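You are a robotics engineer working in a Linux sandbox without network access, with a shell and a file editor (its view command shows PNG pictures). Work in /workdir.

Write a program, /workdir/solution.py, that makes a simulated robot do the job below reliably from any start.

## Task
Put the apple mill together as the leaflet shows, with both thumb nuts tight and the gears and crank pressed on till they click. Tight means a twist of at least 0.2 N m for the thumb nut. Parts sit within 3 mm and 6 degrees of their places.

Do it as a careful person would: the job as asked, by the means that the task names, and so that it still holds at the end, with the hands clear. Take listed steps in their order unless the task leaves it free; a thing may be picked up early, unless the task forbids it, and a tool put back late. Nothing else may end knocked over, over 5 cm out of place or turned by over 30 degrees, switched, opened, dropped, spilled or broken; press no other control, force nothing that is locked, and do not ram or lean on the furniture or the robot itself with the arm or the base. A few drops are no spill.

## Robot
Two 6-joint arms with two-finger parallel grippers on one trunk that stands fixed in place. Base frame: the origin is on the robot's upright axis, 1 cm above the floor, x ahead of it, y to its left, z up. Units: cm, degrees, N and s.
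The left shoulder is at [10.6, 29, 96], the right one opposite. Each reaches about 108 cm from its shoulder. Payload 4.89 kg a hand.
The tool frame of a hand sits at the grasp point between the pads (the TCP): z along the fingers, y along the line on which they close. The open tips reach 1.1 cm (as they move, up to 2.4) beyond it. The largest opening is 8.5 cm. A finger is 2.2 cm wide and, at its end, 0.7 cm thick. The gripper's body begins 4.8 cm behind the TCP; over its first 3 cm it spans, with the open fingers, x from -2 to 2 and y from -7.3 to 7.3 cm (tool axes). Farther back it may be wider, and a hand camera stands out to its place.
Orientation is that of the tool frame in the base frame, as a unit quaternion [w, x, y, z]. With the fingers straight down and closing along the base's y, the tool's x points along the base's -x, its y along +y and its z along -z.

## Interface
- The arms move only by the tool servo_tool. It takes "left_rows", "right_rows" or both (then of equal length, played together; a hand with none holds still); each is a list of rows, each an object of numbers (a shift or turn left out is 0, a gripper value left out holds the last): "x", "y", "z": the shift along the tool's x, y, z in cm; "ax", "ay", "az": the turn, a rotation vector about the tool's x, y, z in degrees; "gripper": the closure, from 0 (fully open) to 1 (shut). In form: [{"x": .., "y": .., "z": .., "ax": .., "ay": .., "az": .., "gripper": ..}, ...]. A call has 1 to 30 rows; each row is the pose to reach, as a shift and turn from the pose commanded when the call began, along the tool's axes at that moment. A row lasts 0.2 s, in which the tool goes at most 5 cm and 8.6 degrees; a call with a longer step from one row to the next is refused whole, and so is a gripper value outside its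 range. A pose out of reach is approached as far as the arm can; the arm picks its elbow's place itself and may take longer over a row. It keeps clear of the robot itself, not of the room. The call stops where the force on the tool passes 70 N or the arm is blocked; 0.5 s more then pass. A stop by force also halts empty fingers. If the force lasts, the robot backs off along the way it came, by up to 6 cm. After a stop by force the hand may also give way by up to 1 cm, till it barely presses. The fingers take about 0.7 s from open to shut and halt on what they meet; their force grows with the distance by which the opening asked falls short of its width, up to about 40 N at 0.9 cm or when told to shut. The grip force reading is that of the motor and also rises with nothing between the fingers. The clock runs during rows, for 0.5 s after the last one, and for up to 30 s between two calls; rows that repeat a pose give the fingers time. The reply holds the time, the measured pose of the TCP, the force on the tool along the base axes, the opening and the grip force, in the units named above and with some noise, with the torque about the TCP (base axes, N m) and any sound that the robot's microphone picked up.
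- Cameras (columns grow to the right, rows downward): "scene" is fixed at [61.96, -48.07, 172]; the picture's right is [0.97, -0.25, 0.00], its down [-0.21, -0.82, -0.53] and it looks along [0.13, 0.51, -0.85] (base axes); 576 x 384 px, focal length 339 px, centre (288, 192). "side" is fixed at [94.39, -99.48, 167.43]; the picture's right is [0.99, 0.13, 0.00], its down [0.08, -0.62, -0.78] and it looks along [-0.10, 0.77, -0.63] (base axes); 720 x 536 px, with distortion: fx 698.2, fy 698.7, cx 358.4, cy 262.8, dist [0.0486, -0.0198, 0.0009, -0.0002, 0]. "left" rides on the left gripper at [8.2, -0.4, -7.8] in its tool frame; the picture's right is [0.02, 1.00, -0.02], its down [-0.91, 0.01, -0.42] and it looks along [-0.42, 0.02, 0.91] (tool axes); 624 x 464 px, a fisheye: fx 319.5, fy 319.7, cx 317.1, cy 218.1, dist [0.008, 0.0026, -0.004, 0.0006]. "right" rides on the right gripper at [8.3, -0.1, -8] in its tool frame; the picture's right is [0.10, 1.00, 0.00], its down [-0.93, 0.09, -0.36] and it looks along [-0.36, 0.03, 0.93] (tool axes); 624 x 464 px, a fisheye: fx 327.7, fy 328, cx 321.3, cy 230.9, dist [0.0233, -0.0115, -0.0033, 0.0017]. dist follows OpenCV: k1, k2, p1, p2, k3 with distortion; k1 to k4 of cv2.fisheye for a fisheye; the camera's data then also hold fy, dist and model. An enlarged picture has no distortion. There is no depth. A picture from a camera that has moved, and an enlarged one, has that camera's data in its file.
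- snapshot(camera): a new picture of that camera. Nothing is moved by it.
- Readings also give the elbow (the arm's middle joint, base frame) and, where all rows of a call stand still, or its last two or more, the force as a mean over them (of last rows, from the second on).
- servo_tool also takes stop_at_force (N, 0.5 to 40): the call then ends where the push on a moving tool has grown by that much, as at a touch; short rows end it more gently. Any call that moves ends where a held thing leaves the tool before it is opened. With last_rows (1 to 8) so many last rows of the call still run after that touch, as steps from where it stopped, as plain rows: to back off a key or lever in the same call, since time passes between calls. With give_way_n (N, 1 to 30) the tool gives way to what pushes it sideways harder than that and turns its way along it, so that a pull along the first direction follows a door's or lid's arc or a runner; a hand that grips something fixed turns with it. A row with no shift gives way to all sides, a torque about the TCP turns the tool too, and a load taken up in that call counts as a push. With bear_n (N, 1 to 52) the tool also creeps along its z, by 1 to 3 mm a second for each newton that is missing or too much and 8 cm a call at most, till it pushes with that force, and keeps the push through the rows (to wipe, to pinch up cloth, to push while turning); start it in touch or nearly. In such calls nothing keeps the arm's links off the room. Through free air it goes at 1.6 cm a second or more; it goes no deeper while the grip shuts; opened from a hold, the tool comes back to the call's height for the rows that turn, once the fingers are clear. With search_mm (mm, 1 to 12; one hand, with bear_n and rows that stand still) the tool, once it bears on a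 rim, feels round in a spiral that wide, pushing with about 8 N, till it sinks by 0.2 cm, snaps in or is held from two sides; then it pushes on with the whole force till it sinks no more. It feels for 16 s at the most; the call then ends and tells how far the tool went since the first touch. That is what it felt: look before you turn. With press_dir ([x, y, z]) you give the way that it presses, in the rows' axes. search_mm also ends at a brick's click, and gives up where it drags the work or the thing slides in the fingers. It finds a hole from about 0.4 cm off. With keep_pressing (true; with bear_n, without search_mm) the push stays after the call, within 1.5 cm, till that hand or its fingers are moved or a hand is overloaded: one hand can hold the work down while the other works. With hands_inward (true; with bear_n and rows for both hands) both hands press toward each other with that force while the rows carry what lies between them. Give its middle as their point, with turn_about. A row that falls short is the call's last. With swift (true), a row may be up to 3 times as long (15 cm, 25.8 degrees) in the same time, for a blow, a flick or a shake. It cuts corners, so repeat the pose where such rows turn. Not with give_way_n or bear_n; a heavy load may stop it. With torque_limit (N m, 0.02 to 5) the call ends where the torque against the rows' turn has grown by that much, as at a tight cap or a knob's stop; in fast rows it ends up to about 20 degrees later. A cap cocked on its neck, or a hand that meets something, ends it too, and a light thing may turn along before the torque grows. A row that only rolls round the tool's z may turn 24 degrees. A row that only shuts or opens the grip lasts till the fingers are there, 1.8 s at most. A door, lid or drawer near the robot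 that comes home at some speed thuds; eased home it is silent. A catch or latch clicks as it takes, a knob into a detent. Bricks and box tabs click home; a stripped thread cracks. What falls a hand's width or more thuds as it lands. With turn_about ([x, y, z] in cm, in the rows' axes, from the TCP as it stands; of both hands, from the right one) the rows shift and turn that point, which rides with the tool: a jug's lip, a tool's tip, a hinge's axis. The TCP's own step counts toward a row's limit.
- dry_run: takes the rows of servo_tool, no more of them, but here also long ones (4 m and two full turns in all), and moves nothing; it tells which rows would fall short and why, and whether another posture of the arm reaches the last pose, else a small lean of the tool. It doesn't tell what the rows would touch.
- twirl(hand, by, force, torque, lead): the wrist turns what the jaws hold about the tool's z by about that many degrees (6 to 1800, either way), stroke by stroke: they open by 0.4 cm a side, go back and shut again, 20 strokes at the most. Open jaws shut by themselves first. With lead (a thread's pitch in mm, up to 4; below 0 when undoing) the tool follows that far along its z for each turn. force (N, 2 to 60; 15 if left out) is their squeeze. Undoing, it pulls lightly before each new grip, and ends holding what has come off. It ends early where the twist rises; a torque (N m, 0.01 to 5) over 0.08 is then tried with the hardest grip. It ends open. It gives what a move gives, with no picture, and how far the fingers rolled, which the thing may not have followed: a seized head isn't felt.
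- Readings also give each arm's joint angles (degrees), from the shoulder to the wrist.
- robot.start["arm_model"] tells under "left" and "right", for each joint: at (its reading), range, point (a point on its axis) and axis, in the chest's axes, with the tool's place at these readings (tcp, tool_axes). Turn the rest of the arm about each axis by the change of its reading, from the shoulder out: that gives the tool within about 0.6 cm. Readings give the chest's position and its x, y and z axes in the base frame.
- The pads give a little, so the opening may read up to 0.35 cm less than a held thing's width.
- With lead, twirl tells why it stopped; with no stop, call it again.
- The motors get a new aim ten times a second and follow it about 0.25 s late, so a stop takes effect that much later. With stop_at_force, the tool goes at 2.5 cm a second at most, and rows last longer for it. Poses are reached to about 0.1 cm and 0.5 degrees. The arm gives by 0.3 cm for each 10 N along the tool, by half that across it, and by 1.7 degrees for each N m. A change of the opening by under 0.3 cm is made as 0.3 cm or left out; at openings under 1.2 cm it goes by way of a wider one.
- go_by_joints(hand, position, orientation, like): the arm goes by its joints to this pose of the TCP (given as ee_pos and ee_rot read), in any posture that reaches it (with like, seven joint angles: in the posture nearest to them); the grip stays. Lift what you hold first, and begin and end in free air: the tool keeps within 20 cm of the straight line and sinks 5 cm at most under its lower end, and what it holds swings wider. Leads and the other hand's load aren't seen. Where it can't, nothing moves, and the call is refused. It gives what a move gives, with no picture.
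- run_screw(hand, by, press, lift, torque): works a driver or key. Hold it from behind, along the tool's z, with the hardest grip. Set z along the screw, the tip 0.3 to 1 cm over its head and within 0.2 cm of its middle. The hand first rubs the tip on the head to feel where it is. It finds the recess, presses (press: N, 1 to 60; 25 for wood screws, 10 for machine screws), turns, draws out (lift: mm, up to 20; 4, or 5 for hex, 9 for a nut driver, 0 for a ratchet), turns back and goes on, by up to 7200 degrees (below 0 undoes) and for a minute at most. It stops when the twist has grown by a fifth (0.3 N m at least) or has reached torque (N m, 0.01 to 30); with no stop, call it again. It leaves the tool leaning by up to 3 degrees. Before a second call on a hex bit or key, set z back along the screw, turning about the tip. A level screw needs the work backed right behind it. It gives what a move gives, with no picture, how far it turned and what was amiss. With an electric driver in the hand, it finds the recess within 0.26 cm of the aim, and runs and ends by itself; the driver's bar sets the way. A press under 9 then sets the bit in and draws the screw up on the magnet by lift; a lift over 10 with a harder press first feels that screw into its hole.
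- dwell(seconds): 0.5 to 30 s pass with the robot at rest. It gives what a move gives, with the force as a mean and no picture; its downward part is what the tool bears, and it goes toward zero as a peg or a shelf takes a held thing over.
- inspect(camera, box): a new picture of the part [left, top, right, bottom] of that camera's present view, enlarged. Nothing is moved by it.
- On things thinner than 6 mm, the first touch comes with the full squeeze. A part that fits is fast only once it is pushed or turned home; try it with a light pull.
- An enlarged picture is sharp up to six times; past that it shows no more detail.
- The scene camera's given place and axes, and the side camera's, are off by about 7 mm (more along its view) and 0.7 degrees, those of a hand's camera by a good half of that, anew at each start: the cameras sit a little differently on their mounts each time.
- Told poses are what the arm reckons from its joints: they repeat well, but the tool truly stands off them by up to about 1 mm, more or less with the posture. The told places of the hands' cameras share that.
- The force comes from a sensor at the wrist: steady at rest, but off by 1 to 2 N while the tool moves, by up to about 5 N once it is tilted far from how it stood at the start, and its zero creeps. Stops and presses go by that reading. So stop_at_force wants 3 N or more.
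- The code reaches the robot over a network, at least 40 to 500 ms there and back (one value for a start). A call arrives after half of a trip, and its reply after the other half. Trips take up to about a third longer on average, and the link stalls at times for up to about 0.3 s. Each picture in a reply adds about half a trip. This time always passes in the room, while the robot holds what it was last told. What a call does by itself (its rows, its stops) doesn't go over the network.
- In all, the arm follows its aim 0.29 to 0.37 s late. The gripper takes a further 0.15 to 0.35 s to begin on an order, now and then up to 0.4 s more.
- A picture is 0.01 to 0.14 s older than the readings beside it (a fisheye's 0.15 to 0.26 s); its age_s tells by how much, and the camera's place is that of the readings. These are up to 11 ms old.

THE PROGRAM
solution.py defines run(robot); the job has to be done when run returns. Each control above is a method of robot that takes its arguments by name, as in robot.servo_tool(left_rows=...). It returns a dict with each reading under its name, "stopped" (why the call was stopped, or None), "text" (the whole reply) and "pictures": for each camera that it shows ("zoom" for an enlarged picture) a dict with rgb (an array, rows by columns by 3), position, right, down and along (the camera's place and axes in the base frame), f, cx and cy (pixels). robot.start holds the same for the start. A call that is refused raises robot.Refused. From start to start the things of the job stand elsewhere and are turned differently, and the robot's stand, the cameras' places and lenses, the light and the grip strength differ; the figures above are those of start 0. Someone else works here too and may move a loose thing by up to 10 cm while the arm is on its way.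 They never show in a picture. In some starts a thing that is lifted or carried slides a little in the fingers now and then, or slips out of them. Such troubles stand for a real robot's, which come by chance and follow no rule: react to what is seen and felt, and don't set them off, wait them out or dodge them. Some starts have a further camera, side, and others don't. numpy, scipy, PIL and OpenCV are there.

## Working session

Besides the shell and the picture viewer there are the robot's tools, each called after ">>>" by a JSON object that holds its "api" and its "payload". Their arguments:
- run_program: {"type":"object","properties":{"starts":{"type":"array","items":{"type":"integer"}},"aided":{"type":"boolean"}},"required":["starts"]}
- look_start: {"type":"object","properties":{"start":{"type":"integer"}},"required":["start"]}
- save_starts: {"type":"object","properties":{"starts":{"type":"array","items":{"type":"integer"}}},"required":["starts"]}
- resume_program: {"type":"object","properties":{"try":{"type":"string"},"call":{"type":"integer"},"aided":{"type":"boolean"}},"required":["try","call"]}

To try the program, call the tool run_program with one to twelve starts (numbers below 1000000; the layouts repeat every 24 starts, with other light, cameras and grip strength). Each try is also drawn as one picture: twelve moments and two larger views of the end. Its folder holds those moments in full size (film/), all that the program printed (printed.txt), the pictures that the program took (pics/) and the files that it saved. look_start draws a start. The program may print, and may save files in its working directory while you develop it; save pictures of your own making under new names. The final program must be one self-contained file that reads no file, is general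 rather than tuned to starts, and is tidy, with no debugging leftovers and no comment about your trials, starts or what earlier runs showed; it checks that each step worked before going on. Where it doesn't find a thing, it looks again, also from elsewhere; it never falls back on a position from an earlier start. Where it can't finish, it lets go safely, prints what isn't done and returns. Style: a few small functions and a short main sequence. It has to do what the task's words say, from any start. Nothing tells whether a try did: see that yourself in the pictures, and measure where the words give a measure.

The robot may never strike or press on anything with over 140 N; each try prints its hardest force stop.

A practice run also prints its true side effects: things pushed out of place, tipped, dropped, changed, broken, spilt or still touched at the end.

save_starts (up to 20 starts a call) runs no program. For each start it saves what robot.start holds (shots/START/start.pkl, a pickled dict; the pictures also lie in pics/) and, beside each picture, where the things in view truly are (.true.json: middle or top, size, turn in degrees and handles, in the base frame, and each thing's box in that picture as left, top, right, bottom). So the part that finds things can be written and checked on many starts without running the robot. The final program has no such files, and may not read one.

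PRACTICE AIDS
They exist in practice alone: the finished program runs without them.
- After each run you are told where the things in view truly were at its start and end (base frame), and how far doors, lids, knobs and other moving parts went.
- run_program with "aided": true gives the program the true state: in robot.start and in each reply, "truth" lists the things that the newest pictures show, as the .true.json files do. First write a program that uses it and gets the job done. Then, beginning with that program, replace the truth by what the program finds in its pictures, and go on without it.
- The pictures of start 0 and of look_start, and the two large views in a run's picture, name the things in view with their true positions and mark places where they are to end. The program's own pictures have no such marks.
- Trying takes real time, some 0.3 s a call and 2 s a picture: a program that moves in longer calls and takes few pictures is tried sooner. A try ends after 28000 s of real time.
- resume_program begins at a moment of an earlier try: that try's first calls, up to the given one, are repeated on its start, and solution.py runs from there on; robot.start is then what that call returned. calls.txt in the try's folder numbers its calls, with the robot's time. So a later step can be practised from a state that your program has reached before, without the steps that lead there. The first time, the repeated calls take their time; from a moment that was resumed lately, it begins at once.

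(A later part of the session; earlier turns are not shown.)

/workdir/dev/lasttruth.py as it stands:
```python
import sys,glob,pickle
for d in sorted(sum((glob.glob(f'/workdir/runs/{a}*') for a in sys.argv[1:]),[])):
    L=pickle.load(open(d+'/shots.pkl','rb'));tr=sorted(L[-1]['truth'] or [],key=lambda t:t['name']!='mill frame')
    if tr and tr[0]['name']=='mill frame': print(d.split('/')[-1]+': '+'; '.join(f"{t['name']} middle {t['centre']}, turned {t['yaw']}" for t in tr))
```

```bash
cd /workdir && cat src/h_plan.py; cat dev/lg.sh dev/br.sh dev/resume.py dev/wrap.py
```

```text
# ---------------------------------------------------------------- choosing arms, grips and places

BACK, PLAY, RELEASE, STOPOVER = 9.0, 1.6, 0.8, 7.0

# One arm takes a part at `start` and brings it to `end`; `direct` is False if that is only a stopover.
Plan = namedtuple("Plan", "cost arm part grip start end direct")
NO_PLAN = Plan(np.inf, *[None] * 6)

# Poses that will do for a part, the way by which it leaves them, the hands that may be used,
# how far it is turned on there, and whether it takes a firm grip.
Goal = namedtuple("Goal", "poses way hands twist firm", defaults=[3 * UP, HANDS, 0, False])

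# The room that the mill takes up while it is built, and the room that the hands need round it.
MILL = Kind("mill", Shape([box(span(11), (-12, 9.5), (0, 1.8)), box(span(8.2), (-11, 8), (1.8, 16.7)),
                           box(span(3.5), (8, 9.65), span(0.6, AXLE_HEIGHT))]))
BASE = Shape(MILL.shape.solids[:1])
BALL = Shape(lathe((-5.5, 4), (-3, 6), (3, 6), (5.5, 4)))
WORKROOM = Shape([box(span(13), (-14, 11.5), (0, 20)), box(span(10), (-26, 19), (5, 20))])


class Holds:
    """The ways for an arm to hold a part at a goal; the fingers open by `play` there."""

    def __init__(self, bench, arm, part, goal, play=PLAY):
        self.bench, self.arm, self.part, self.way, self.play, self.judged = bench, arm, part, goal.way, play, {}
        self.poses = (np.array(goal.poses)[:, None] @ part.kind.alike).reshape(-1, 4, 4)
        tools = self.poses @ np.array([grip.pose for grip in part.kind.grips])[:, None]
        lean = np.degrees(np.arccos(np.clip(-tools[..., 2, 2], -1, 1)))
        costs = np.where((lean < (3 if goal.twist else 72)) & (arm.side in goal.hands), (lean / 30) ** 2, np.inf)
        onward = [tools @ turn("z", angle) for angle in range(0, goal.twist + 1, 20)]
        costs += np.max([strain(arm.side, T) for T in (tools @ shift(z=-BACK), shift(*goal.way) @ tools, *onward)], 0)
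        costs[[goal.firm and grip.rough for grip in part.kind.grips]] = np.inf
        self.bounds = dict(zip(part.kind.grips, costs))

    def crowding(self, grip, P):
        """How near the hand comes to other things there: 0 if far, infinite if it might touch."""
        T, wide, least = P @ grip.pose, grip.width + self.play, 1.0
        if gap(self.arm.housing, T, self.part.shape, P) < 0.5:
            return np.inf
        out = shift(*self.way) @ T
        held = [T, shift(*self.way / 3) @ T, out] + [raised(self.arm.side, out, out[2, 3] + rise) for rise in (4, 8)]
        stations = [(T @ shift(z=-back), wide) for back in (0, 2, 5, BACK)] + [(U, grip.width) for U in held if U is not None]
        for U, opening in stations:
            least = min(least, self.bench.room(self.arm, U, opening, self.part, alone=True))
            if least < 0.15:
                return np.inf
        rolls = posture(self.arm.side, np.array([U for U, _ in stations]))[:, 5]
        return 4 * (1 - least) ** 2 if np.ptp(rolls) < 90 else np.inf

    def best(self, grip):
        """The cost and the part's pose for the best use of one grip."""
        if grip not in self.judged:
            best, bounds = (np.inf, None), self.bounds[grip]
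            for p in np.argsort(bounds):
                if bounds[p] >= best[0] - 0.2:
                    break
                best = min(best, (bounds[p] + self.crowding(grip, self.poses[p]), self.poses[p]), key=first)
            self.judged[grip] = best
        return self.judged[grip]


def best_carry(takes, puts):
    """The best hand and grip with which to both take a part and put it down."""
    best = NO_PLAN
    options = [(take.bounds[grip].min() + put.bounds[grip].min() + grip.cost, grip, take, put)
               for take, put in zip(takes, puts) for grip in take.bounds]
    for bound, grip, take, put in sorted(options, key=first):
        if bound >= best.cost - 0.2:
            break
        cost, start = take.best(grip)
        if cost < best.cost:
            more, end = put.best(grip)
            best = min(best, Plan(cost + more + grip.cost, take.arm, take.part, grip, start, end, True), key=first)
    return best


def free_spots(bench, part, middle, keep_out=(), room=2.0, falls=False):
    """Poses on the table, nearest to `middle` first, where the part has room round it."""
    grid = np.mgrid[48:105:3, -75:76:3].reshape(2, -1).T
    stances = [T for T in part.kind.stances + part.kind.falls * falls if apply(T, part.shape.corners)[:, 2].min() < 0.2]
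    random, others, used = np.random.default_rng(0), [*bench.besides(part), *keep_out], set()
    for x, y in grid[np.argsort(norm(grid - middle, axis=1))]:
        if any(math.dist((x, y), place) < 5 for place in used):
            continue
        site = shift(x, y, bench.table) @ turn("z", random.uniform(0, 60))
        for T in (site @ turn("z", yaw) @ S for S in stances for yaw in np.arange(0, part.kind.period(S), 60)):
            if on_table(bench.tabletop, apply(T, part.shape.corners), 3) \
                    and all(gap(part.shape, T, *other, room) >= room for other in others):
                used.add((x, y))
                yield T


def both_hands(bench, part, goal, play=PLAY):
    return [Holds(bench, arm, part, goal, play) for arm in bench.arms]


def can_hold(hands, most=np.inf):
    return any(holds.best(grip)[0] < most for holds in hands for grip in holds.bounds)


def can_take(bench, part):
    return can_hold(both_hands(bench, part, Goal([part.pose])), 9)


def plan_carry(bench, part, goal):
    """Brings the part to the goal, or else to the first of one or two stopovers on the table."""
    takes, puts = both_hands(bench, part, Goal([part.pose])), both_hands(bench, part, goal, RELEASE)
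    best, reached, leading = best_carry(takes, puts), [], []
    spots = free_spots(bench, part, (68, 0.3 * goal.poses[0][1, 3]), falls=part.has_fallen())
    for count, spot in zip(range(200 * (can_hold(takes) and can_hold(puts))), spots):
        if best.cost < STOPOVER + 2 + count / 6:
            break
        there = both_hands(bench, part, Goal([spot]))
        leg, onward = best_carry(takes, there)._replace(direct=False), best_carry(there, puts).cost
        best = min(best, leg._replace(cost=leg.cost + STOPOVER + onward), key=first)
        reached.append((leg.cost, there, leg))
        leading.append((onward, there))
    for (cost, here, leg), (onward, there) in itertools.product(sorted(reached, key=first)[:40], sorted(leading, key=first)[:10]):
        cost += 2 * STOPOVER + onward
        if cost < best.cost - STOPOVER:
            best = min(best, leg._replace(cost=cost + best_carry(here, there).cost), key=first)
    return best


def plan_aside(bench, part, keep_out):
    """Brings the part elsewhere on the table, with as much room round it as can be had."""
    plan = NO_PLAN
    for room in (8, 4, 2, 1.2):
        spots = list(itertools.islice(free_spots(bench, part, (70, part.pose[1, 3]), keep_out, room), 30))
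        plan = min(plan, plan_carry(bench, part, Goal(spots)) if spots else NO_PLAN, key=first)
        if plan.cost < STOPOVER:
            break
    return plan


def rear_arm(bench, F):
    """The arm on the side to which the frame turns its back."""
    return bench.arms[int(F[1, 1] < 0)]


def plan_prop(bench, F, x, alone=False):
    """A pose for the shut fingers 1 cm behind the back wall, under the shaft at x."""
    arm, tips, options = rear_arm(bench, F), box(span(PAD / 2), span(0.75), span(0, tip_reach(0))).low, []
    for swing, lean, roll in itertools.product(range(-60, 61, 10), (50, 35, 65), range(0, 360, 30)):
        T = turn("z", swing) @ turn("x", -lean) @ DOWN @ turn("z", roll)
        ends = apply(T, tips)
        T = F @ shift(x - ends[:, 0].mean(), WALL + 1.9 - ends[:, 1].min(), 7.5 - ends[:, 2].mean()) @ T
        options.append((strain(arm.side, T) + (swing / 30) ** 2 + 0.3 * (roll % 90 > 0), T))
    return next((T for cost, T in sorted(options, key=first) if cost < 9
                 and all(bench.room(arm, U, 0, alone=alone) > 0.9 for U in (T, T @ shift(z=-4)))), None)


class Ways:
    """The best ways for the frame over the table, from where it stands to each pose of a grid.

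    A way costs by its length, by how near it passes things, and by the loose parts that must be moved out of it."""

    def __init__(self, bench, stays=None):
        frame, middle = bench.frame, shift(*BASE.middle[:2])
        grid = np.array([[[shift(x, y)] for y in range(-56, 57, 2)] for x in range(-44, 15, 2)])
        grid = grid @ frame.pose @ middle @ turns("z", 48) @ inv(middle)
        self.poses, nodes = grid.reshape(-1, 4, 4), np.arange(grid.size // 16).reshape(grid.shape[:3])
        self.start = abs(self.poses - frame.pose).sum((1, 2)).argmin()
        self.things = [thing for thing in bench.things if thing is not frame]
        self.room = np.array([self.gaps([(thing.shape, thing.pose)]) - 2 * (thing.kind is LEAFLET) for thing in self.things])
        self.blocked = self.room < np.minimum(1.8, self.room[:, [self.start]] - 0.3)
        self.reach = reach(self.spread(circle(WALL, 4))).max(1)
        barred = (self.reach > max(92, self.reach[self.start] + 2)) | ~on_table(bench.tabletop, self.spread([BASE.middle]), 8)
        toll = 0.08 + 0.04 * np.clip(3.5 - self.room, 0, 2).sum(0) + 1e3 * barred
        clearing = np.array([1.5 + t.shape.radius / 5 if t.kind in MOVABLE and t is not stays else 1e3 for t in self.things])
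        a = nodes[1:-1, 1:-1].ravel()
        steps = [(x, y, 0) for x in (-1, 0, 1) for y in (-1, 0, 1) if x or y] + [(0, 0, s) for s in SIDES]
        ends = [np.roll(nodes, step, (0, 1, 2))[1:-1, 1:-1].ravel() for step in steps]
        costs = [norm(step) * toll[b] + clearing @ (self.blocked[:, b] > self.blocked[:, a]) for step, b in zip(steps, ends)]
        graph = csr_matrix((np.concatenate(costs), (np.tile(a, len(steps)), np.concatenate(ends))), (nodes.size,) * 2)
        self.costs, self.before = csgraph.dijkstra(graph, indices=self.start, return_predecessors=True, limit=100)
        self.costs[~on_table(bench.tabletop, self.spread(BASE.corners), 0)] = np.inf

    def spread(self, points):
        """Where these points of the frame are at each pose."""
        return points @ self.poses[:, :3, :3].transpose(0, 2, 1) + self.poses[:, None, :3, 3]

    def gaps(self, things):
        """At each pose, the distance from the frame's outline to the nearest of the (shape, pose) things."""
        points = np.vstack([apply(T, shape.skin) for shape, T in things])
        points = np.unique((2 * points[points[:, 2] < self.poses[0, 2, 3] + 15, :2]).round() @ (0.5, 0.5j))
        middles, back = np.complex64([self.spread([BASE.middle])[:, 0, :2] @ (1, 1j), self.poses[:, :2, 0] @ (1, -1j)])
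        least = np.full(len(middles), np.inf, np.float32)
        for point in np.complex64(points):
            local = (point - middles) * back
            least = np.minimum(least, np.maximum(abs(local.real) - 11, abs(local.imag) - 10.75))
        return least

    def best(self, costs):
        """With these costs for the poses added, the ways from the best on: cost, poses and the parts that lie in it."""
        costs = costs + self.costs
        while np.isfinite(costs.min()):
            cost, nodes = costs.min(), [costs.argmin()]
            change = self.poses - self.poses[nodes[0]]
            log('way to', self.poses[nodes[0]][:3, 3], round(heading(self.poses[nodes[0]])), round(costs.min(), 1))  #dbg
            costs[(norm(change[:, :2, 3], axis=1) < 2.5) & (norm(change[:, :2, 0], axis=1) < 0.2)] = np.inf
            while nodes[-1] != self.start:
                nodes.append(self.before[nodes[-1]])
            yield cost, self.poses[nodes[::-1]], list(itertools.compress(self.things, self.blocked[:, nodes].any(1)))


def plan_shove(bench, way):
    """The hand and grip that bring the frame farthest along its way, and over how many poses."""
    takes = both_hands(bench, bench.frame, Goal([bench.frame.pose]))
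    for count in range(len(way), 1, -1):
        puts = both_hands(bench, bench.frame, Goal([way[count - 1]]))
        for holds in puts:
            for grip, bounds in holds.bounds.items():
                bounds += strain(holds.arm.side, way[:count] @ grip.pose).max()
        plan = best_carry(takes, puts)
        if plan is not NO_PLAN:
            return plan, count
    raise Trouble("neither hand can move the frame")


def workplaces(bench):
    """Ways to poses of the frame at which one arm can work at its front and the other at its back."""
    ways = Ways(bench)
    outward, across = -ways.poses[:, 0, 1], abs(ways.poses[:, 1, 3])
    costs = (np.maximum([ways.reach - 77, across - 20, 20 * outward, *(5 - ways.room) * ~ways.blocked], 0) ** 2).sum(0) / 16
    costs[ways.start] -= 2
    costs[(ways.reach > 84.5) | (outward > 0.3) | (outward < -0.6)] = np.inf
    return ways.best(costs)


def rollers(F):
    """The kinds of roller and the x of their shafts; the hand has room for the second only if it is the near one."""
    return [(LONG_ROLLER, AXLE), (SHORT_ROLLER, -AXLE)][::1 if F[0, 0] > 0 else -1]


def plan_workplace(bench):
    """The way to the best workplace at which the whole job can be done, and the parts that have to be moved first."""
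    frame, loose = bench.frame, bench.loose()
    bare, parts = bench.imagine(loose), [thing for thing in bench.things if thing.kind.grips]
    empty, best = bare.imagine([frame]), (np.inf, None, None)
    for cost, way, blockers in workplaces(bench):
        if cost >= best[0]:
            break
        place = way[-1]
        then = bench.imagine([part for part in parts if part.kind is not rollers(place)[1][0]], [Thing(MILL, place)])
        if any(plan_prop(then, place, s * AXLE, alone=True) is None for s in SIDES):
            continue
        last = then.imagine([], [Thing(HOPPER, place @ shift(z=HOPPER_HEIGHT))])
        blockers += [part for part in parts
                     if part not in [frame, *blockers] and not can_take(last if part.kind is GUARD else then, part)]
        log('  blockers', [(part.kind.name, can_take(bare, part)) for part in blockers])  #dbg
        if all(part in loose and can_take(empty, part) for part in blockers):
            detour = 0 if all(can_take(bare, part) for part in blockers) else 12
            best = min(best, (cost + detour, way, blockers), key=first)
    if best[1] is None:
        raise Trouble("there is no place to work on the frame")
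    return best[1:]
#!/bin/bash
# lg.sh run : compact log
f=$(ls -d /workdir/runs/$1*/log.txt | head -1)
grep -v -e "> stopped" -e " shot " $f | sed -e 's/the force on the tool changed by as much as was asked.*/TOUCH/' -e 's/ (\(left\|right\) hand)//' -e "s/{'stop_at_force': \([0-9.]*\)}/sf\1/" -e 's/  */ /g' -e 's/\[ /[/g' -e 's/ \]/]/g' -e 's/-0\.\([] ]\)/0\1/g' -e 's/\([[ -]\)0\./\1./g' | cut -c1-${2:-220}
#!/bin/bash
# br.sh run : brief log, a line a part
/workdir/dev/lg.sh $1 300 | python3 -c "
import sys,re
out=[]
for l in sys.stdin:
    l=l.strip();t=l.split(' ',1)[-1]
    if t.startswith('plan'): out.append('\n'+l.split(' [')[0].replace('plan ',''))
    elif t.startswith('distance'): out.append('d'+t[9:])
    elif t.startswith('seated'): out.append('seat'+re.sub('^[a-z ]*',' ',t))
    elif 'since the first touch' in t: out.append('FEEL'+t.split(':')[-1])
    elif 'heard' in t: out.append(t[1:].strip().upper())
    elif t.startswith(('TROUBLE','SLID','Traceback','workplace')): out.append(t[:90] if t[0]!='S' else 'SLID')
    elif t.startswith('checkpoint') and 'hover' not in t: out.append('@'+t.split()[1])
    elif 'twirl' in t: out.append('twirl')
print(' '.join(out))"
import traceback
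def run(robot):
    try:
        b = resumed(robot)
        for seat in itertools.islice(seats(b), FROM or len(b.fitted()), None): mount(b, seat)
        clear_hands(b)
    except Exception: log(traceback.format_exc()); print(traceback.format_exc()[-600:])
    dump()
import traceback
_run = run
def run(robot):
    try: _run(robot)
    except Exception: log(traceback.format_exc()); print(traceback.format_exc()[-600:])
    dump()
```

```bash
cd /workdir && cat src/d_arm.py src/c_vision.py
```

```text
# ---------------------------------------------------------------- the arms

HANDS = ("left", "right")
MIRROR = np.diag([1.0, -1, 1, 1])
SHOULDER = np.array([6.0, -42.0, 96.0])
UPPER_ARM, FOREARM, WRIST_ASIDE, WRIST_AHEAD, HAND_LENGTH = 42.5, 39.2, 13.35, 10.0, 24.2
JOINT_RANGE = np.array([(-120, 120), (-90, 110), (3, 162), (-65, 270), (10, 170), (-175, 175)])


def mirrored(side, T):
    """The left arm is the mirror image of the right one."""
    return T if side == "right" else MIRROR @ T @ MIRROR


def reach(points):
    """How far the points are from the nearer shoulder, seen from above."""
    return np.hypot(points[..., 0] - SHOULDER[0], abs(points[..., 1]) + SHOULDER[1])


def links(q):
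    upper = shift(*SHOULDER) @ turn("z", q[0]) @ turn("y", q[1])
    lower = upper @ shift(z=UPPER_ARM) @ turn("y", q[2])
    wrist = lower @ shift(0, WRIST_ASIDE, FOREARM) @ turn("y", -q[3])
    return upper, lower, wrist, wrist @ shift(WRIST_AHEAD) @ turn("x", 90 - q[4])


def tool_pose(side, q):
    return mirrored(side, links(q)[3] @ turn("z", -q[5]) @ shift(z=-HAND_LENGTH) @ DOWN)


def posture(side, T):
    """Joint angles for a tool pose, or for an array of them; NaN where the arm can't take it."""
    T = mirrored(side, T)
    x, y, z = np.moveaxis(T[..., :3, 3] - HAND_LENGTH * T[..., :3, 2] - SHOULDER, -1, 0)
    with np.errstate(invalid="ignore"):
        pan = np.arctan2(y, x) - np.arcsin(WRIST_ASIDE / np.hypot(x, y))
        c, s = np.cos(pan)[..., None], np.sin(pan)[..., None]
        ahead, aside = c * T[..., 0, :3] + s * T[..., 1, :3], c * T[..., 1, :3] - s * T[..., 0, :3]
        pitch = np.arctan2(-ahead[..., 2], -T[..., 2, 2])
        a = np.sqrt(x * x + y * y - WRIST_ASIDE ** 2) - WRIST_AHEAD * np.cos(pitch)
        b = z + WRIST_AHEAD * np.sin(pitch)
        elbow = np.arccos((a * a + b * b - UPPER_ARM ** 2 - FOREARM ** 2) / (2 * UPPER_ARM * FOREARM))
        lift = np.arctan2(a, b) - np.arctan2(FOREARM * np.sin(elbow), UPPER_ARM + FOREARM * np.cos(elbow))
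        q = np.degrees(np.stack([pan, lift, elbow, lift + elbow - pitch, np.arccos(aside[..., 2]),
                                 np.arctan2(aside[..., 0], aside[..., 1])], -1))
    return np.where(((q > JOINT_RANGE[:, 0]) & (q < JOINT_RANGE[:, 1])).all(-1, keepdims=True), q, np.nan)


def strain(side, T):
    """How awkward a tool pose is for the arm: 0 at ease, infinite near a limit."""
    _, _, elbow, _, bend, roll = np.moveaxis(posture(side, T), -1, 0)
    excess = np.maximum([(abs(elbow - 85) - 51) / 19, (abs(bend - 90) - 40) / 27, (abs(roll) - 135) / 32], 0)
    return np.where((excess < 1).all(0), 3 * (excess ** 2).sum(0), np.inf)


# For each link, the balls (x, y, z, radius) that cover it.
LINK_BALLS = [np.array(balls, float) for balls in (
    [(0, 13.8, z, 7) for z in range(0, 44, 7)] + [(0, 6, UPPER_ARM, 7)],
    [(0, 0, z, 6.5 if z < 6 else 5.3) for z in range(0, 41, 5)] + [(0, 5, FOREARM, 5.3)],
    [(x, 0, 0, 5.2) for x in (-2, 2, 6)],
    [(0, 0, z, 5) for z in (2, -2, -6)] + [(0, 0, -10, 4.5)])]
LOWER_ARM, WRIST, TRUNK_FRONT = slice(-15, None), slice(-9, None), 16


def arm_balls(side, q):
    middles = np.vstack([apply(T, balls[:, :3]) for T, balls in zip(links(q), LINK_BALLS)])
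    return middles * (1, 1 if side == "right" else -1, 1), np.vstack(LINK_BALLS)[:, 3]


@lru_cache(None)
def jaws(opening):
    """The gripper up to its flange, in the tool frame."""
    half, tip = opening / 2, tip_reach(opening)
    levels = [(tip, PAD / 2, half, half + 0.75), (tip - 3.8, PAD / 2, half, half + 1.35),
              (tip - 4.8, 1.95, half - 0.4, half + 2.8), (-6.2 - 0.2 * opening, 1.95, 0, 6.2 + 0.17 * opening),
              (-10.3, 1.95, 0, 5.0 + 0.3 * opening)]
    outlines = [box(span(x), (inner, outer), (z, z)).low for z, x, inner, outer in levels]
    finger = [Solid(a, b) for a, b in zip(outlines, outlines[1:])]
    return Shape(twice(finger) + [box(span(1.95), span(4.2), (-7, -4.8)), box(span(3.2), span(3.8), (-10.3, -7.5))])


def housing(camera):
    """The flange, the camera and their fittings, in the tool frame."""
    x, y, z = camera[:3, 3]
    strut = Solid(box((2, 4), span(1.3), (-13, -13)).low, box(span(1.4, x + 0.6), span(1.3, y), (z - 2.4, z - 2.4)).low)
    return Shape(lathe((-15, 4.1), (-10.3, 3.9)) + [strut, box((-5.6, -3), span(1.8), (-12.2, -8.2))]
                 + placed(camera, [box(span(1.5), span(1.5), (-3.2, 0.1))]))


def straight(A, B, step=4.5, angle=8.0):
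    """The poses along the straight way from A to B."""
    distance, degrees = apart(A, B)
    count = max(1, math.ceil(max(distance / step, degrees / angle)))
    return [between(A, B, k / count) for k in range(1, count + 1)]


def sweep(side, a, b):
    """The tool's poses while the joints go evenly from one posture to another."""
    count = 1
    while True:
        poses = [tool_pose(side, a + (b - a) * k / count) for k in range(count + 1)]
        excess = (np.array([apart(A, B) for A, B in zip(poses, poses[1:])]) / (4.4, 7.6)).max()
        if excess <= 1:
            return poses[1:]
        count = max(count + 1, int(count * excess))


class Trouble(Exception):
    """A step didn't go as planned."""


class Arm:
    """One arm: its readings, its moves and its camera. `load` is the thing in its fingers."""

    def __init__(self, robot, side):
        self.robot, self.side = robot, side
        self.mounts, self.correction, self.load, self.clicked = [], np.eye(4), None, False
        self.read(robot.start)
        self.aim = self.pose
        self.look()
        self.housing = housing(self.mount)

    def read(self, reply):
        w, x, y, z = reply[self.side + "_ee_rot"]
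        self.pose = pose(Rotation.from_quat([x, y, z, w]).as_matrix(), reply[self.side + "_ee_pos"])
        self.joints = np.delete(reply[self.side + "_joint angles"], 2)
        self.opening = reply[self.side + "_gripper_width"]
        self.force = np.array(reply[self.side + "_contact_force"])
        self.stopped = reply["stopped"] or ""
        self.clicked |= bool(re.search("heard.*(snap|click)", reply["text"]))
        self.text = reply["text"]  #dbg

    def call(self, tool, aim=None, **arguments):
        """Runs one of the robot's tools; rows count from its aim, which the readings show only roughly."""
        try:
            self.read(getattr(self.robot, tool)(**arguments))
        except self.robot.Refused as refusal:
            raise Trouble(f"a move was refused ({refusal})") from refusal
        lag = np.zeros(6) if aim is None or self.stopped else numbers(inv(self.pose) @ aim)
        give = np.repeat((0.04, 0.2), 3) * max(1, norm(self.force) - 2)
        self.aim = self.pose @ motion(np.clip(lag, -give, give))
        trace(self, tool, aim, arguments)  #dbg
        if self.load:
            self.load.pose = self.pose @ self.load.held
            if self.has_lost_hold():
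                raise Trouble(f"the {self.load.kind.name} slipped out of the fingers")

    def has_lost_hold(self):
        return self.opening < 0.5 * self.load.grip.width or "left the tool" in self.stopped

    def follow(self, poses, opening=None, **options):
        """Leads the tool through the poses; False if it was stopped on the way."""
        rows = [T for A, B in zip([self.aim, *poses], poses) for T in straight(A, B, 4.8, 8.4)]
        grip = {} if opening is None else {"gripper": float(np.clip(1 - opening / WIDEST, 0, 1))}
        while rows:
            count = len(list(itertools.takewhile(lambda T: apart(self.aim, T)[1] < 170, rows[:30])))
            steps = [dict(zip(("x", "y", "z", "ax", "ay", "az"), numbers(inv(self.aim) @ T).tolist()), **grip)
                     for T in rows[:count]]
            self.call("servo_tool", rows[count - 1], **{self.side + "_rows": steps}, **options)
            if self.stopped:
                return False
            rows = [T for B in rows[count:count + 1] for T in straight(self.aim, B, 4.8, 8.4)] + rows[count + 1:]
        return True

    def slide(self, T, step=2.5, opening=None, **options):
        return self.follow(straight(self.aim, T, step, 2 * step + 1) + [T], opening, **options)

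    def open(self, opening):
        self.follow([self.aim], opening)

    def feel(self, direction):
        """Bears lightly in that direction and feels round for a way in."""
        self.call("servo_tool", **{self.side + "_rows": [{}] * 3}, bear_n=8, search_mm=3,
                  press_dir=(direction @ self.pose[:3, :3]).tolist())
        self.slide(self.pose)

    def look(self):
        reply = self.robot.snapshot(camera=self.side)
        picture = reply["pictures"][self.side]
        self.mounts.append(numbers(inv(self.pose) @ camera_pose(picture)))
        self.mount = motion(trim_mean(self.mounts, 0.25))
        self.pose = camera_pose(picture) @ inv(self.mount)
        blind = jaws(round(self.opening, 1)), inv(self.mount @ self.correction)
        keep(self, picture, reply)  #dbg
        return View(picture, self.correction, [blind], self.side)
# ---------------------------------------------------------------- fitting shapes to pictures

def camera_pose(picture):
    axes = np.array([picture["right"], picture["down"], picture["along"]], float).T
    return pose(Rotation.from_matrix(axes).as_matrix(), picture["position"])


class View:
    """A picture, its lens, and the camera's pose; `blinds` are the shapes that ride in front of it."""

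    def __init__(self, picture, correction=np.eye(4), blinds=(), hand=None):
        self.told, self.hand, self.blinds = camera_pose(picture), hand, blinds
        self.pose = self.told @ correction
        self.rgb = np.asarray(picture["rgb"])
        self.size = np.array(self.rgb.shape[1::-1])
        self.f = np.array([picture["f"], picture.get("fy", picture["f"])])
        self.centre = np.array([picture["cx"], picture["cy"]]) - 0.5
        self.model, self.dist = picture.get("model"), picture.get("dist")

    @cached_property
    def image(self):
        """Smoothed, on a scale on which an edge is about as strong in shade as in light."""
        return np.log(cv2.GaussianBlur(np.float32(self.rgb), (0, 0), 0.7) + 40)

    def project(self, points, field=1.6):
        """Pixels of points in the base frame; those outside the lens's field land far off."""
        p = (np.asarray(points, float) - self.pose[:3, 3]) @ self.pose[:3, :3]
        xy = p[:, :2] / np.maximum(p[:, 2:], 1e-3)
        r = norm(xy, axis=1, keepdims=True) + 1e-9
        if self.model == "fisheye":
            t = np.arctan(r)
            xy = xy / r * t * np.polyval([*self.dist[::-1], 1], t * t)
        return np.where(r < field, xy * self.f + self.centre, -1e4)

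    def rays(self, pixels):
        """Directions of pixels of the fisheye, in the camera's axes."""
        xy = cv2.fisheye.undistortPoints(((pixels - self.centre) / self.f)[None], np.eye(3), np.float64(self.dist))[0]
        return unit(np.c_[xy, np.ones(len(xy))])

    def holds(self, pixels, rim=4):
        return ((pixels > rim) & (pixels < self.size - 1 - rim)).all(1)

    @cached_property
    def mask(self):
        """Where the gripper doesn't block the view."""
        mask = np.ones(self.size[::-1], np.uint8)
        for shape, T in self.blinds:
            for solid in shape.solids:
                pixels = self.project(apply(self.pose @ T, np.vstack(solid[:2])), np.inf)
                cv2.fillConvexPoly(mask, cv2.convexHull(np.int32(pixels)), 0)
        return mask

    def clear(self, points):
        """Which far points lie in the picture and beside the gripper."""
        pixels = self.project(points)
        columns, rows = np.clip(pixels, 0, self.size - 1).astype(int).T
        return self.holds(pixels) & (self.mask[rows, columns] > 0)

    def sees(self, points, things):
        """Which points lie in the picture with none of the (shape, pose) things in front."""
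        seen = self.holds(self.project(points))
        eye = self.pose[:3, 3]
        for shape, T in [*things, *((shape, self.pose @ T) for shape, T in self.blinds)]:
            rays, middle = unit(points - eye), apply(T, shape.middle) - eye
            near = seen & (norm(np.cross(rays, middle), axis=1) < shape.radius)
            if near.any():
                seen[near] = ~shape.hides(apply(inv(T), points[near]), apply(inv(T), eye))
        return seen

    def edges(self, shape, T, others=()):
        """The shape's visible edge samples, in its own frame."""
        edges = shape.edges(apply(inv(T), self.pose[:3, 3]))
        points = apply(T, edges[:, :3])
        across = norm(np.cross(unit(points - self.pose[:3, 3]), edges[:, 3:] @ T[:3, :3].T), axis=1)
        return edges[self.sees(points, [(shape, T), *others]) & (across > 0.3)]


class Scan:
    """The picture's edge strength along a short line across each of a shape's edge samples."""

    def __init__(self, view, edges, T, sigma=None, reach=6):
        points = edges[:, :3]
        self.pixels = view.project(apply(T, points))
        along = unit(view.project(apply(T, points + 0.01 * edges[:, 3:])) - self.pixels)
        self.normals = np.c_[-along[:, 1], along[:, 0]]
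        moved = [view.project(apply(T @ motion(v), points)) - self.pixels for v in np.eye(6) * 0.01]
        self.slopes = np.clip(np.einsum("kni,ni->nk", moved, self.normals) / 0.01, -500, 500)
        if sigma is not None:
            reach = int(np.clip(2.5 * np.percentile(norm(self.slopes * sigma, axis=1), 90), reach, 90))
        self.reach = reach
        lines = self.pixels[:, None] + np.arange(-reach - 1, reach + 2)[:, None] * self.normals[:, None]
        strips = [cv2.remap(view.image, np.float32(lines + k * along[:, None]), None, cv2.INTER_LINEAR,
                            borderMode=cv2.BORDER_REPLICATE) for k in (-2, -1, 0, 1, 2)]
        mean, ends = sum(strips) / 5, (strips[4] + strips[3] - strips[1] - strips[0])[:, 1:-1] / 6
        self.strength = np.maximum(norm(mean[:, 2:] - mean[:, :-2], axis=2) / 2 - norm(ends, axis=2), 0)
        self.peaks = (self.strength >= ndimage.maximum_filter1d(self.strength, 5, axis=1)) \
            * self.strength ** 2 / (self.strength ** 2 + 0.04 ** 2)
        self.peaks[:, [0, -1]] = 0

    def nearest(self, width):
        """Offset (pixels) and quality (0 to 1) of the best edge near each sample."""
        offsets = np.arange(-self.reach, self.reach + 1)
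        best = np.clip((self.peaks * np.exp(-0.5 * (offsets / width) ** 2)).argmax(1), 1, 2 * self.reach - 1)
        rows = np.arange(len(best))
        a, b, c = (self.strength[rows, best + k] for k in (-1, 0, 1))
        return offsets[best] + np.clip((c - a) / (2 * (2 * b - a - c) + 1e-6), -0.5, 0.5), self.peaks[rows, best]

    def support(self):
        offsets, quality = self.nearest(1.5)
        return quality * np.exp(-0.5 * (offsets / 1.2) ** 2)

    def votes(self, moves, blur):
        """How well each of many small moves of the shape lays its edges on the picture's."""
        width = max(1.0, float(np.median(norm(self.slopes * blur, axis=1))))
        spread = ndimage.grey_dilation(self.peaks, size=(1, 2 * round(width / 2) + 1))
        spread = np.pad(ndimage.gaussian_filter1d(spread, width * 0.7, axis=1), ((0, 0), (1, 1)))
        rows = np.arange(0, len(spread), len(spread) // 250 + 1)
        columns = np.clip((moves @ self.slopes[rows].T + self.reach + 1.5).astype(int), 0, 2 * self.reach + 2)
        return spread[rows, columns].mean(1) * len(spread)


# A fitted pose, the share of its edges that the pictures bear out, their number, and the weight of the fit.
Fit = namedtuple("Fit", "pose score count weight")


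def search(scans, sigma, offset):
    """The move, within sigma of the expected pose, that the scans vote for most."""
    random = np.random.default_rng(0)
    total = sum(len(scan.pixels) for scan in scans)
    moves = random.normal(size=(1500, 6)) * sigma
    moves[0] = 0
    for share in (0.3, 0.15, 0.07):
        votes = sum(scan.votes(moves, sigma * share) for scan in scans) / total
        best = moves[np.argsort(0.004 * (((moves + offset) / sigma) ** 2).sum(1) - votes)[:30]]
        moves = np.vstack([best, np.repeat(best, 25, 0) + random.normal(size=(750, 6)) * sigma * share * 0.7])
    return best[0]


def fit(shape, expected, views, sigma, others=(), coarse=True):
    """Lays the shape's edges on those of the pictures; sigma tells how far off it may be, in its own axes."""
    sigma, T, weight = np.array(sigma, float), expected, np.zeros((6, 6))

    def visible():
        return [(view, edges) for view in views for edges in [view.edges(shape, T, others)] if len(edges) > 5]

    for share in (1.0, 0.3) if coarse else ():
        scans = [Scan(view, edges, T, sigma * share) for view, edges in visible()]
        if scans:
            T = T @ motion(search(scans, sigma * share, numbers(inv(expected) @ T) * share))
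    seen = visible()
    if not seen:
        return Fit(expected, 0.0, 0, weight)
    for width in (3.0, 2.0, 1.5, 1.2, 1.0, 1.0):
        weight, pull = np.zeros((6, 6)), -numbers(inv(expected) @ T) / sigma ** 2
        for view, edges in seen:
            scan = Scan(view, edges, T)
            offsets, quality = scan.nearest(width)
            weighted = scan.slopes.T * quality / (1 + (offsets / width) ** 2) ** 2 * 0.3
            weight, pull = weight + weighted @ scan.slopes, pull + weighted @ offsets
        T = T @ motion(np.linalg.solve(weight + np.diag(sigma ** -2), pull))
    support = np.concatenate([Scan(view, edges, T).support() for view, edges in seen])
    return Fit(T, float(support.mean()), len(support), weight)
```

```bash
cd /workdir && dev/lg.sh 033_start75 160 | head -90; python3 dev/lasttruth.py 033 | python3 dev/judge.py
```

```text
 3 #3 l 6 at [39.97 68.01 112.95] err [.01 .03 .05 . . -.28] F [-.3 -.9 -.6] M [.15 -.03 .0] w 8.51 
 6 #4 r 22 at [39.96 -68.02 112.97] err [.01 -.04 .03 -.17 .19 -.23] F [-.3 .4 -.3] M [-.03 -.02 -.01] w 8.51 
 7 #5 l 1 at [39.99 67.98 112.97] err [.02 -.01 .03 -.21 -.09 -.13] F [-.6 -.8 -.4] M [.11 -.09 .0] w 8.51 
 9 #6 r 18 at [80.02 -30.02 108.93] err [-.04 .04 .05 .29 -.05 -.19] F [-.9 -.1 .] M [.04 -.14 -.05] w 8.51 
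 13 #8 r 12 at [77.97 -72.1 108.92] err [-.12 -.03 .05 -.18 .11 .14] F [-.3 .4 -.1] M [-.04 -.04 .01] w 8.51 
 18 #10 r 16 at [65.99 -59.89 109.] err [0 .1 .05 .15 -.1 -.03] F [.1 .2 .5] M [-.01 .0 .02] w 8.51 
 23 #12 r 19 at [70. -43.94 108.97] err [-.04 -.04 .03 .06 .14 -.01] F [-.4 -.8 -.7] M [.13 -.03 -.05] w 8.51 
 27 #14 r 9 at [80. -45.99 109.] err [-.01 . 0 .1 -.15 .26] F [.6 . -1.2] M [-.09 .12 -.07] w 8.51 
 30 #16 r 12 at [74.02 -5.94 108.98] err [-.06 -.01 0 -.12 -.18 .09] F [1. .2 -.5] M [-.03 .12 -.07] w 8.51 
 34 #18 r 15 at [67.95 -20.03 109.] err [.05 -.04 .01 -.23 .02 -.27] F [1.3 .3 -.9] M [-.06 .17 -.1] w 8.51 
 38 #20 r 18 at [39.94 -67.96 112.98] err [.07 -.01 .02 -.3 -.12 .03] F [.6 .4 -.2] M [-.03 .11 -.02] w 8.51 
 41 #21 l 18 at [79.97 29.93 109.02] err [.06 .05 .02 -.09 -.02 .07] F [-.2 -1. .6] M [.23 .02 -.03] w 8.51 
 44 #23 l 12 at [77.95 71.97 109.] err [.03 .05 .01 .18 .11 -.14] F [-.9 -.7 .3] M [.16 -.11 .03] w 8.51 
 48 #25 l 16 at [66. 59.98 108.99] err [0 -.01 .02 -.14 -.31 .2] F [-.9 -.1 1.5] M [.2 -.07 .06] w 8.51 
 53 #27 l 19 at [69.93 43.94 108.99] err [-.09 -.01 .03 .15 -.27 .13] F [-.3 -.9 -.7] M [.1 .03 -.06] w 8.51 
 56 #29 l 9 at [80. 45.97 109.04] err [-.01 -.01 -.05 -.15 .21 -.05] F [.7 -.4 -2.2] M [.1 .13 .01] w 8.51 
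 59 #31 l 12 at [73.93 6. 108.91] err [-.03 -.09 .06 .01 .07 .43] F [-.1 -.1 -1.2] M [.04 -.11 .01] w 8.51 
 62 #33 l 15 at [67.93 20.03 108.96] err [.07 .03 .04 .2 -.01 -.2] F [.8 -.5 -1.2] M [.09 .04 .06] w 8.51 
 67 calibration 2875 2162 [411 140 177 312 261 558 468 305 131 317 151 183 468 442] [(array([-.54, -.09, .2 , -.13, -.33, .04]), array([.01, .01, .01, .01, .01,
 99 found frame .63 [72.85 25.09 73.24] -170 [0 0 1.]
 124 found hopper .7 [75.78 65.71 73.23] 174 [0 0 1.]
 137 found finger guard .7 [57.94 75.41 73.2] 121 [. 0 1.]
 145 found pulp dish .49 [78.4 46.77 73.27] 81 [. . 1.]
 154 found roller .55 [86.66 1.97 77.19] -67 [. . 1.]
 154 found roller .55 [83.05 10.25 77.19] -67 [0 . 1.]
 154 roller long roller 0 0 80
 154 roller long roller 0 180 -10
 154 roller short roller 1 0 74
 154 roller short roller 1 180 -1
 154 roller short roller 0 0 46
 154 roller short roller 0 180 5
 155 roller long roller 1 0 10
 155 roller long roller 1 180 7
 156 found roller rest .63 [84.97 6.03 73.21] 114 [0 0 1.]
 163 found scraper board .59 [52.99 46.87 73.19] 119 [. . 1.]
 163 found scraper board .57 [60.49 56.5 73.21] 91 [. . 1.]
 173 found crank .65 [67.12 -22.07 74.5] 144 [1. .03 .]
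 184 found large gear .49 [78.92 -25.48 73.22] 5 [0 . 1.]
 191 found small gear .6 [64.49 4.64 73.2] 17 [0 0 1.]
 198 found bearing bar .81 [85.43 -13.21 73.23] 17 [. 0 1.]
 198 found bearing bar .8 [80.8 -7.33 73.2] 11 [. . 1.]
 205 found thumb nut .78 [60.59 -11.65 73.19] 0 [0 . 1.]
 205 found thumb nut .71 [56.14 23.08 73.17] 4 [0 0 1.]
 208 found apple crate .59 [97.22 83.69 73.1] 104 [0 0 1.]
 208 checkpoint 34 survey
 210 way to [72.85 25.09 73.24] -170 .8
 212 blockers []
 212 way to [70.85 23.09 73.24] -170 2.9
 214 plan pulp dish left .0 direct [72.84 25.09 74.69] tool z [0 . -1.] [. . -1.]
 230 #35 l 15 at [79.21 52.34 86.98] err [.03 .02 -.03 .14 -.13 -.02] F [-.3 -1. -.4] M [.12 -.04 .0] w 1.93 
 232 fit pulp dish .53 332 [.11 .12 .01 -.01 .01 .35]
 233 #37 l 3 at [79.1 52.49 82.92] err [.01 .04 .04 .14 -.01 -.13] F [-.3 -.4 .1] M [.04 -.04 -.01] w 1.87 
 234 #38 l 11 sf6 at [79.1 52.49 77.9] err [.01 .04 .06 .14 -.01 -.13] F [.1 -1. .2] M [.13 .02 .0] w 1.87 
 235 #39 l 1 at [79.09 52.49 77.91] err [.02 .03 .03 .13 -.13 -.13] F [-.6 -.8 .3] M [.12 -.05 .01] w .29 
 238 #40 l 7 sf16 at [79.11 52.51 80.89] err [. .06 .05 .02 0 -.13] F [-.8 -.5 -2.8] M [.17 -.13 -.02] w .29 
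 242 #41 l 23 at [67.3 24.03 92.3] err [. . . -.11 .32 .13] F [-.5 -.3 -2.3] M [.03 .02 .0] w .29 
 244 fit pulp dish .43 247 [.03 -.06 -.08 -.64 -.03 -.03]
 244 fit pulp dish .44 243 [.03 -.08 -.1 -.79 .09 -.02]
 244 fit frame .7 504 [.06 .01 -.02 .09 .05 -.02]
 247 #43 l 25 sf6 at [67.32 24.03 86.12] err [.01 -.07 -5.64 -.07 .15 .11] F [.1 -.7 -.3] M [.09 .01 .0] w .0 stopped in row 13: the held thing left the tool; t
 252 #44 l 30 sf10 at [67.3 23.98 90.6] err [.05 .02 -.07 .16 .01 .] F [-.5 -.3 -.9] M [.03 -.07 .0] w .0 
 252 TROUBLE the pulp dish slipped out of the fingers 
 253 #45 l 1 at [67.3 23.98 90.6] err [.04 .02 -.04 .16 .01 .] F [-.4 -.4 -.9] M [.04 -.05 -.01] w 1.08 
 254 #46 l 5 at [67.25 24. 99.54] err [.03 .05 .02 .16 .01 .] F [.3 -.4 -1.4] M [.05 .04 -.01] w 1.08 
 257 #47 l 21 at [40.01 67.99 112.98] err [0 -.01 .02 .02 .26 -.03] F [.2 -.9 -.8] M [.13 .03 .01] w 1.08 
 259 #48 r 15 at [73.09 -34.07 110.01] err [-.03 .09 -.05 -.19 -.05 .04] F [-.6 .1 .2] M [-.01 -.08 -.01] w 8.51 
 262 #50 r 12 at [70.91 -76.08 110.] err [-.08 -.09 -.02 -.36 .11 .28] F [.1 .4 -.2] M [-.06 .03 .0] w 8.51 
 267 #52 r 16 at [58.95 -64.04 109.99] err [.05 -.03 -.01 -.08 .08 .14] F [-.3 .4 .4] M [-.05 -.06 -.01] w 8.51 
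 271 #54 r 18 at [62.97 -48.02 110.02] err [-.01 .04 -.01 .12 -.01 -.03] F [.2 -.6 -.8] M [.08 .03 -.02] w 8.51 
 274 #56 r 10 at [72.97 -49.98 110.03] err [-.01 .03 -.03 .19 -.12 -.05] F [.8 -.2 -1.5] M [-.08 .14 -.08] w 8.51 
 278 #58 r 12 at [66.95 -10. 110.11] err [.05 .02 -.11 -.11 .29 .02] F [1.2 .4 -.3] M [-.05 .15 -.11] w 8.51 
 281 #60 r 15 at [60.96 -24.03 110.01] err [.03 -.04 0 -.1 .05 -.05] F [1. .7 -.5] M [-.13 .15 -.1] w 8.51 
 286 #62 r 20 at [39.99 -68.06 112.91] err [-.04 -.05 .09 .04 .11 -.08] F [.4 .7 -.1] M [-.09 .07 -.02] w 8.51 
 288 #63 l 15 at [72.97 33.96 109.99] err [.02 .03 .03 .07 -.18 .17] F [-.5 -1.2 .5] M [.25 -.02 -.03] w 8.51 
 291 #65 l 12 at [71.01 75.99 110.04] err [.02 -.01 -.04 .07 -.14 .09] F [. -1.2 .] M [.22 .01 .01] w 8.51 
 295 #67 l 16 at [59.03 63.99 110.02] err [-.03 -.01 -.01 .09 -.15 -.08] F [-.5 -.3 1.] M [.2 -.01 .04] w 8.51 
 299 #69 l 18 at [63. 48.02 110.01] err [.01 -.01 -.01 .29 -.07 .] F [.2 -.6 -1.4] M [.06 .13 -.04] w 8.51 
 303 #71 l 10 at [73.02 49.97 110.09] err [.02 . -.09 -.08 .13 -.02] F [1.4 -.8 -2.3] M [.16 .23 .05] w 8.51 
 307 #73 l 12 at [66.95 10.06 109.96] err [.04 -.06 .05 -.12 -.11 -.13] F [.6 .6 -1.9] M [.01 -.03 .04] w 8.51 
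 310 #75 l 15 at [61.01 24. 109.97] err [0 -.01 .03 -.26 .02 .07] F [.2 -.8 -2.1] M [.17 -.04 .03] w 8.51 
 312 fit frame .6 3501 [-.04 .01 .02 -.03 -.03 .04]
 313 fit hopper .66 1854 [-.01 -.01 -.02 -.04 .15 -.08]
 313 fit finger guard .73 522 [.01 -.02 .02 -.02 -.01 .06]
 313 fit long roller .56 813 [. -.12 .04 .04 . -.11]
 313 fit short roller .57 754 [.05 -.02 0 .01 0 .37]
 313 fit roller rest .59 1172 [-.01 .03 .05 -.04 0 .15]
 313 fit scraper board .59 651 [. . 0 .01 . .16]
 313 fit scraper board .6 566 [.03 .03 .01 -.01 -.03 -.18]
 313 fit crank .65 658 [-.02 -.05 .01 -.1 -.01 -.01]
 313 fit large gear .5 1262 [. .02 -.01 . -.01 -.01]
033_start58 14 [(0.13, 'small gear', [0.0, -0.1, 0.08], 0), (0.12, 'finger guard', [0.1, -0.05, 0.05], 0), (0.11, 'thumb nut', [0.0, -0.05, 0.1], -21)] turn 0
033_start72 14 [(0.2, 'crank', [0.17, 0.06, 0.08], 1), (0.16, 'small gear', [0.13, -0.05, 0.08], 1), (0.16, 'bearing bar', [-0.11, -0.06, 0.1], 1)] turn 1
033_start73 14 [(0.21, 'finger guard', [0.2, -0.06, 0.05], 0), (0.15, 'crank', [-0.14, 0.03, -0.02], 0), (0.1, 'pulp dish', [-0.05, 0.08, -0.02], 0)] turn 0
033_start75 14 [(61.25, 'large gear', [-0.11, 60.41, -10.12], -5), (56.91, 'finger guard', [5.93, -52.26, -21.75], -69), (56.74, 'crank', [10.9, 55.2, -7.32], -46)] turn 81
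033_start76 14 [(0.26, 'finger guard', [-0.2, 0.16, -0.05], 0), (0.16, 'short roller', [-0.14, 0.07, -0.02], 0), (0.16, 'hopper', [-0.12, 0.1, 0.0], 0)] turn 1
033_start79 14 [(0.16, 'bearing bar', [0.12, -0.02, 0.1], 0), (0.14, 'finger guard', [0.1, -0.08, 0.05], 0), (0.12, 'thumb nut', [-0.07, 0.02, 0.1], 47)] turn 1
```

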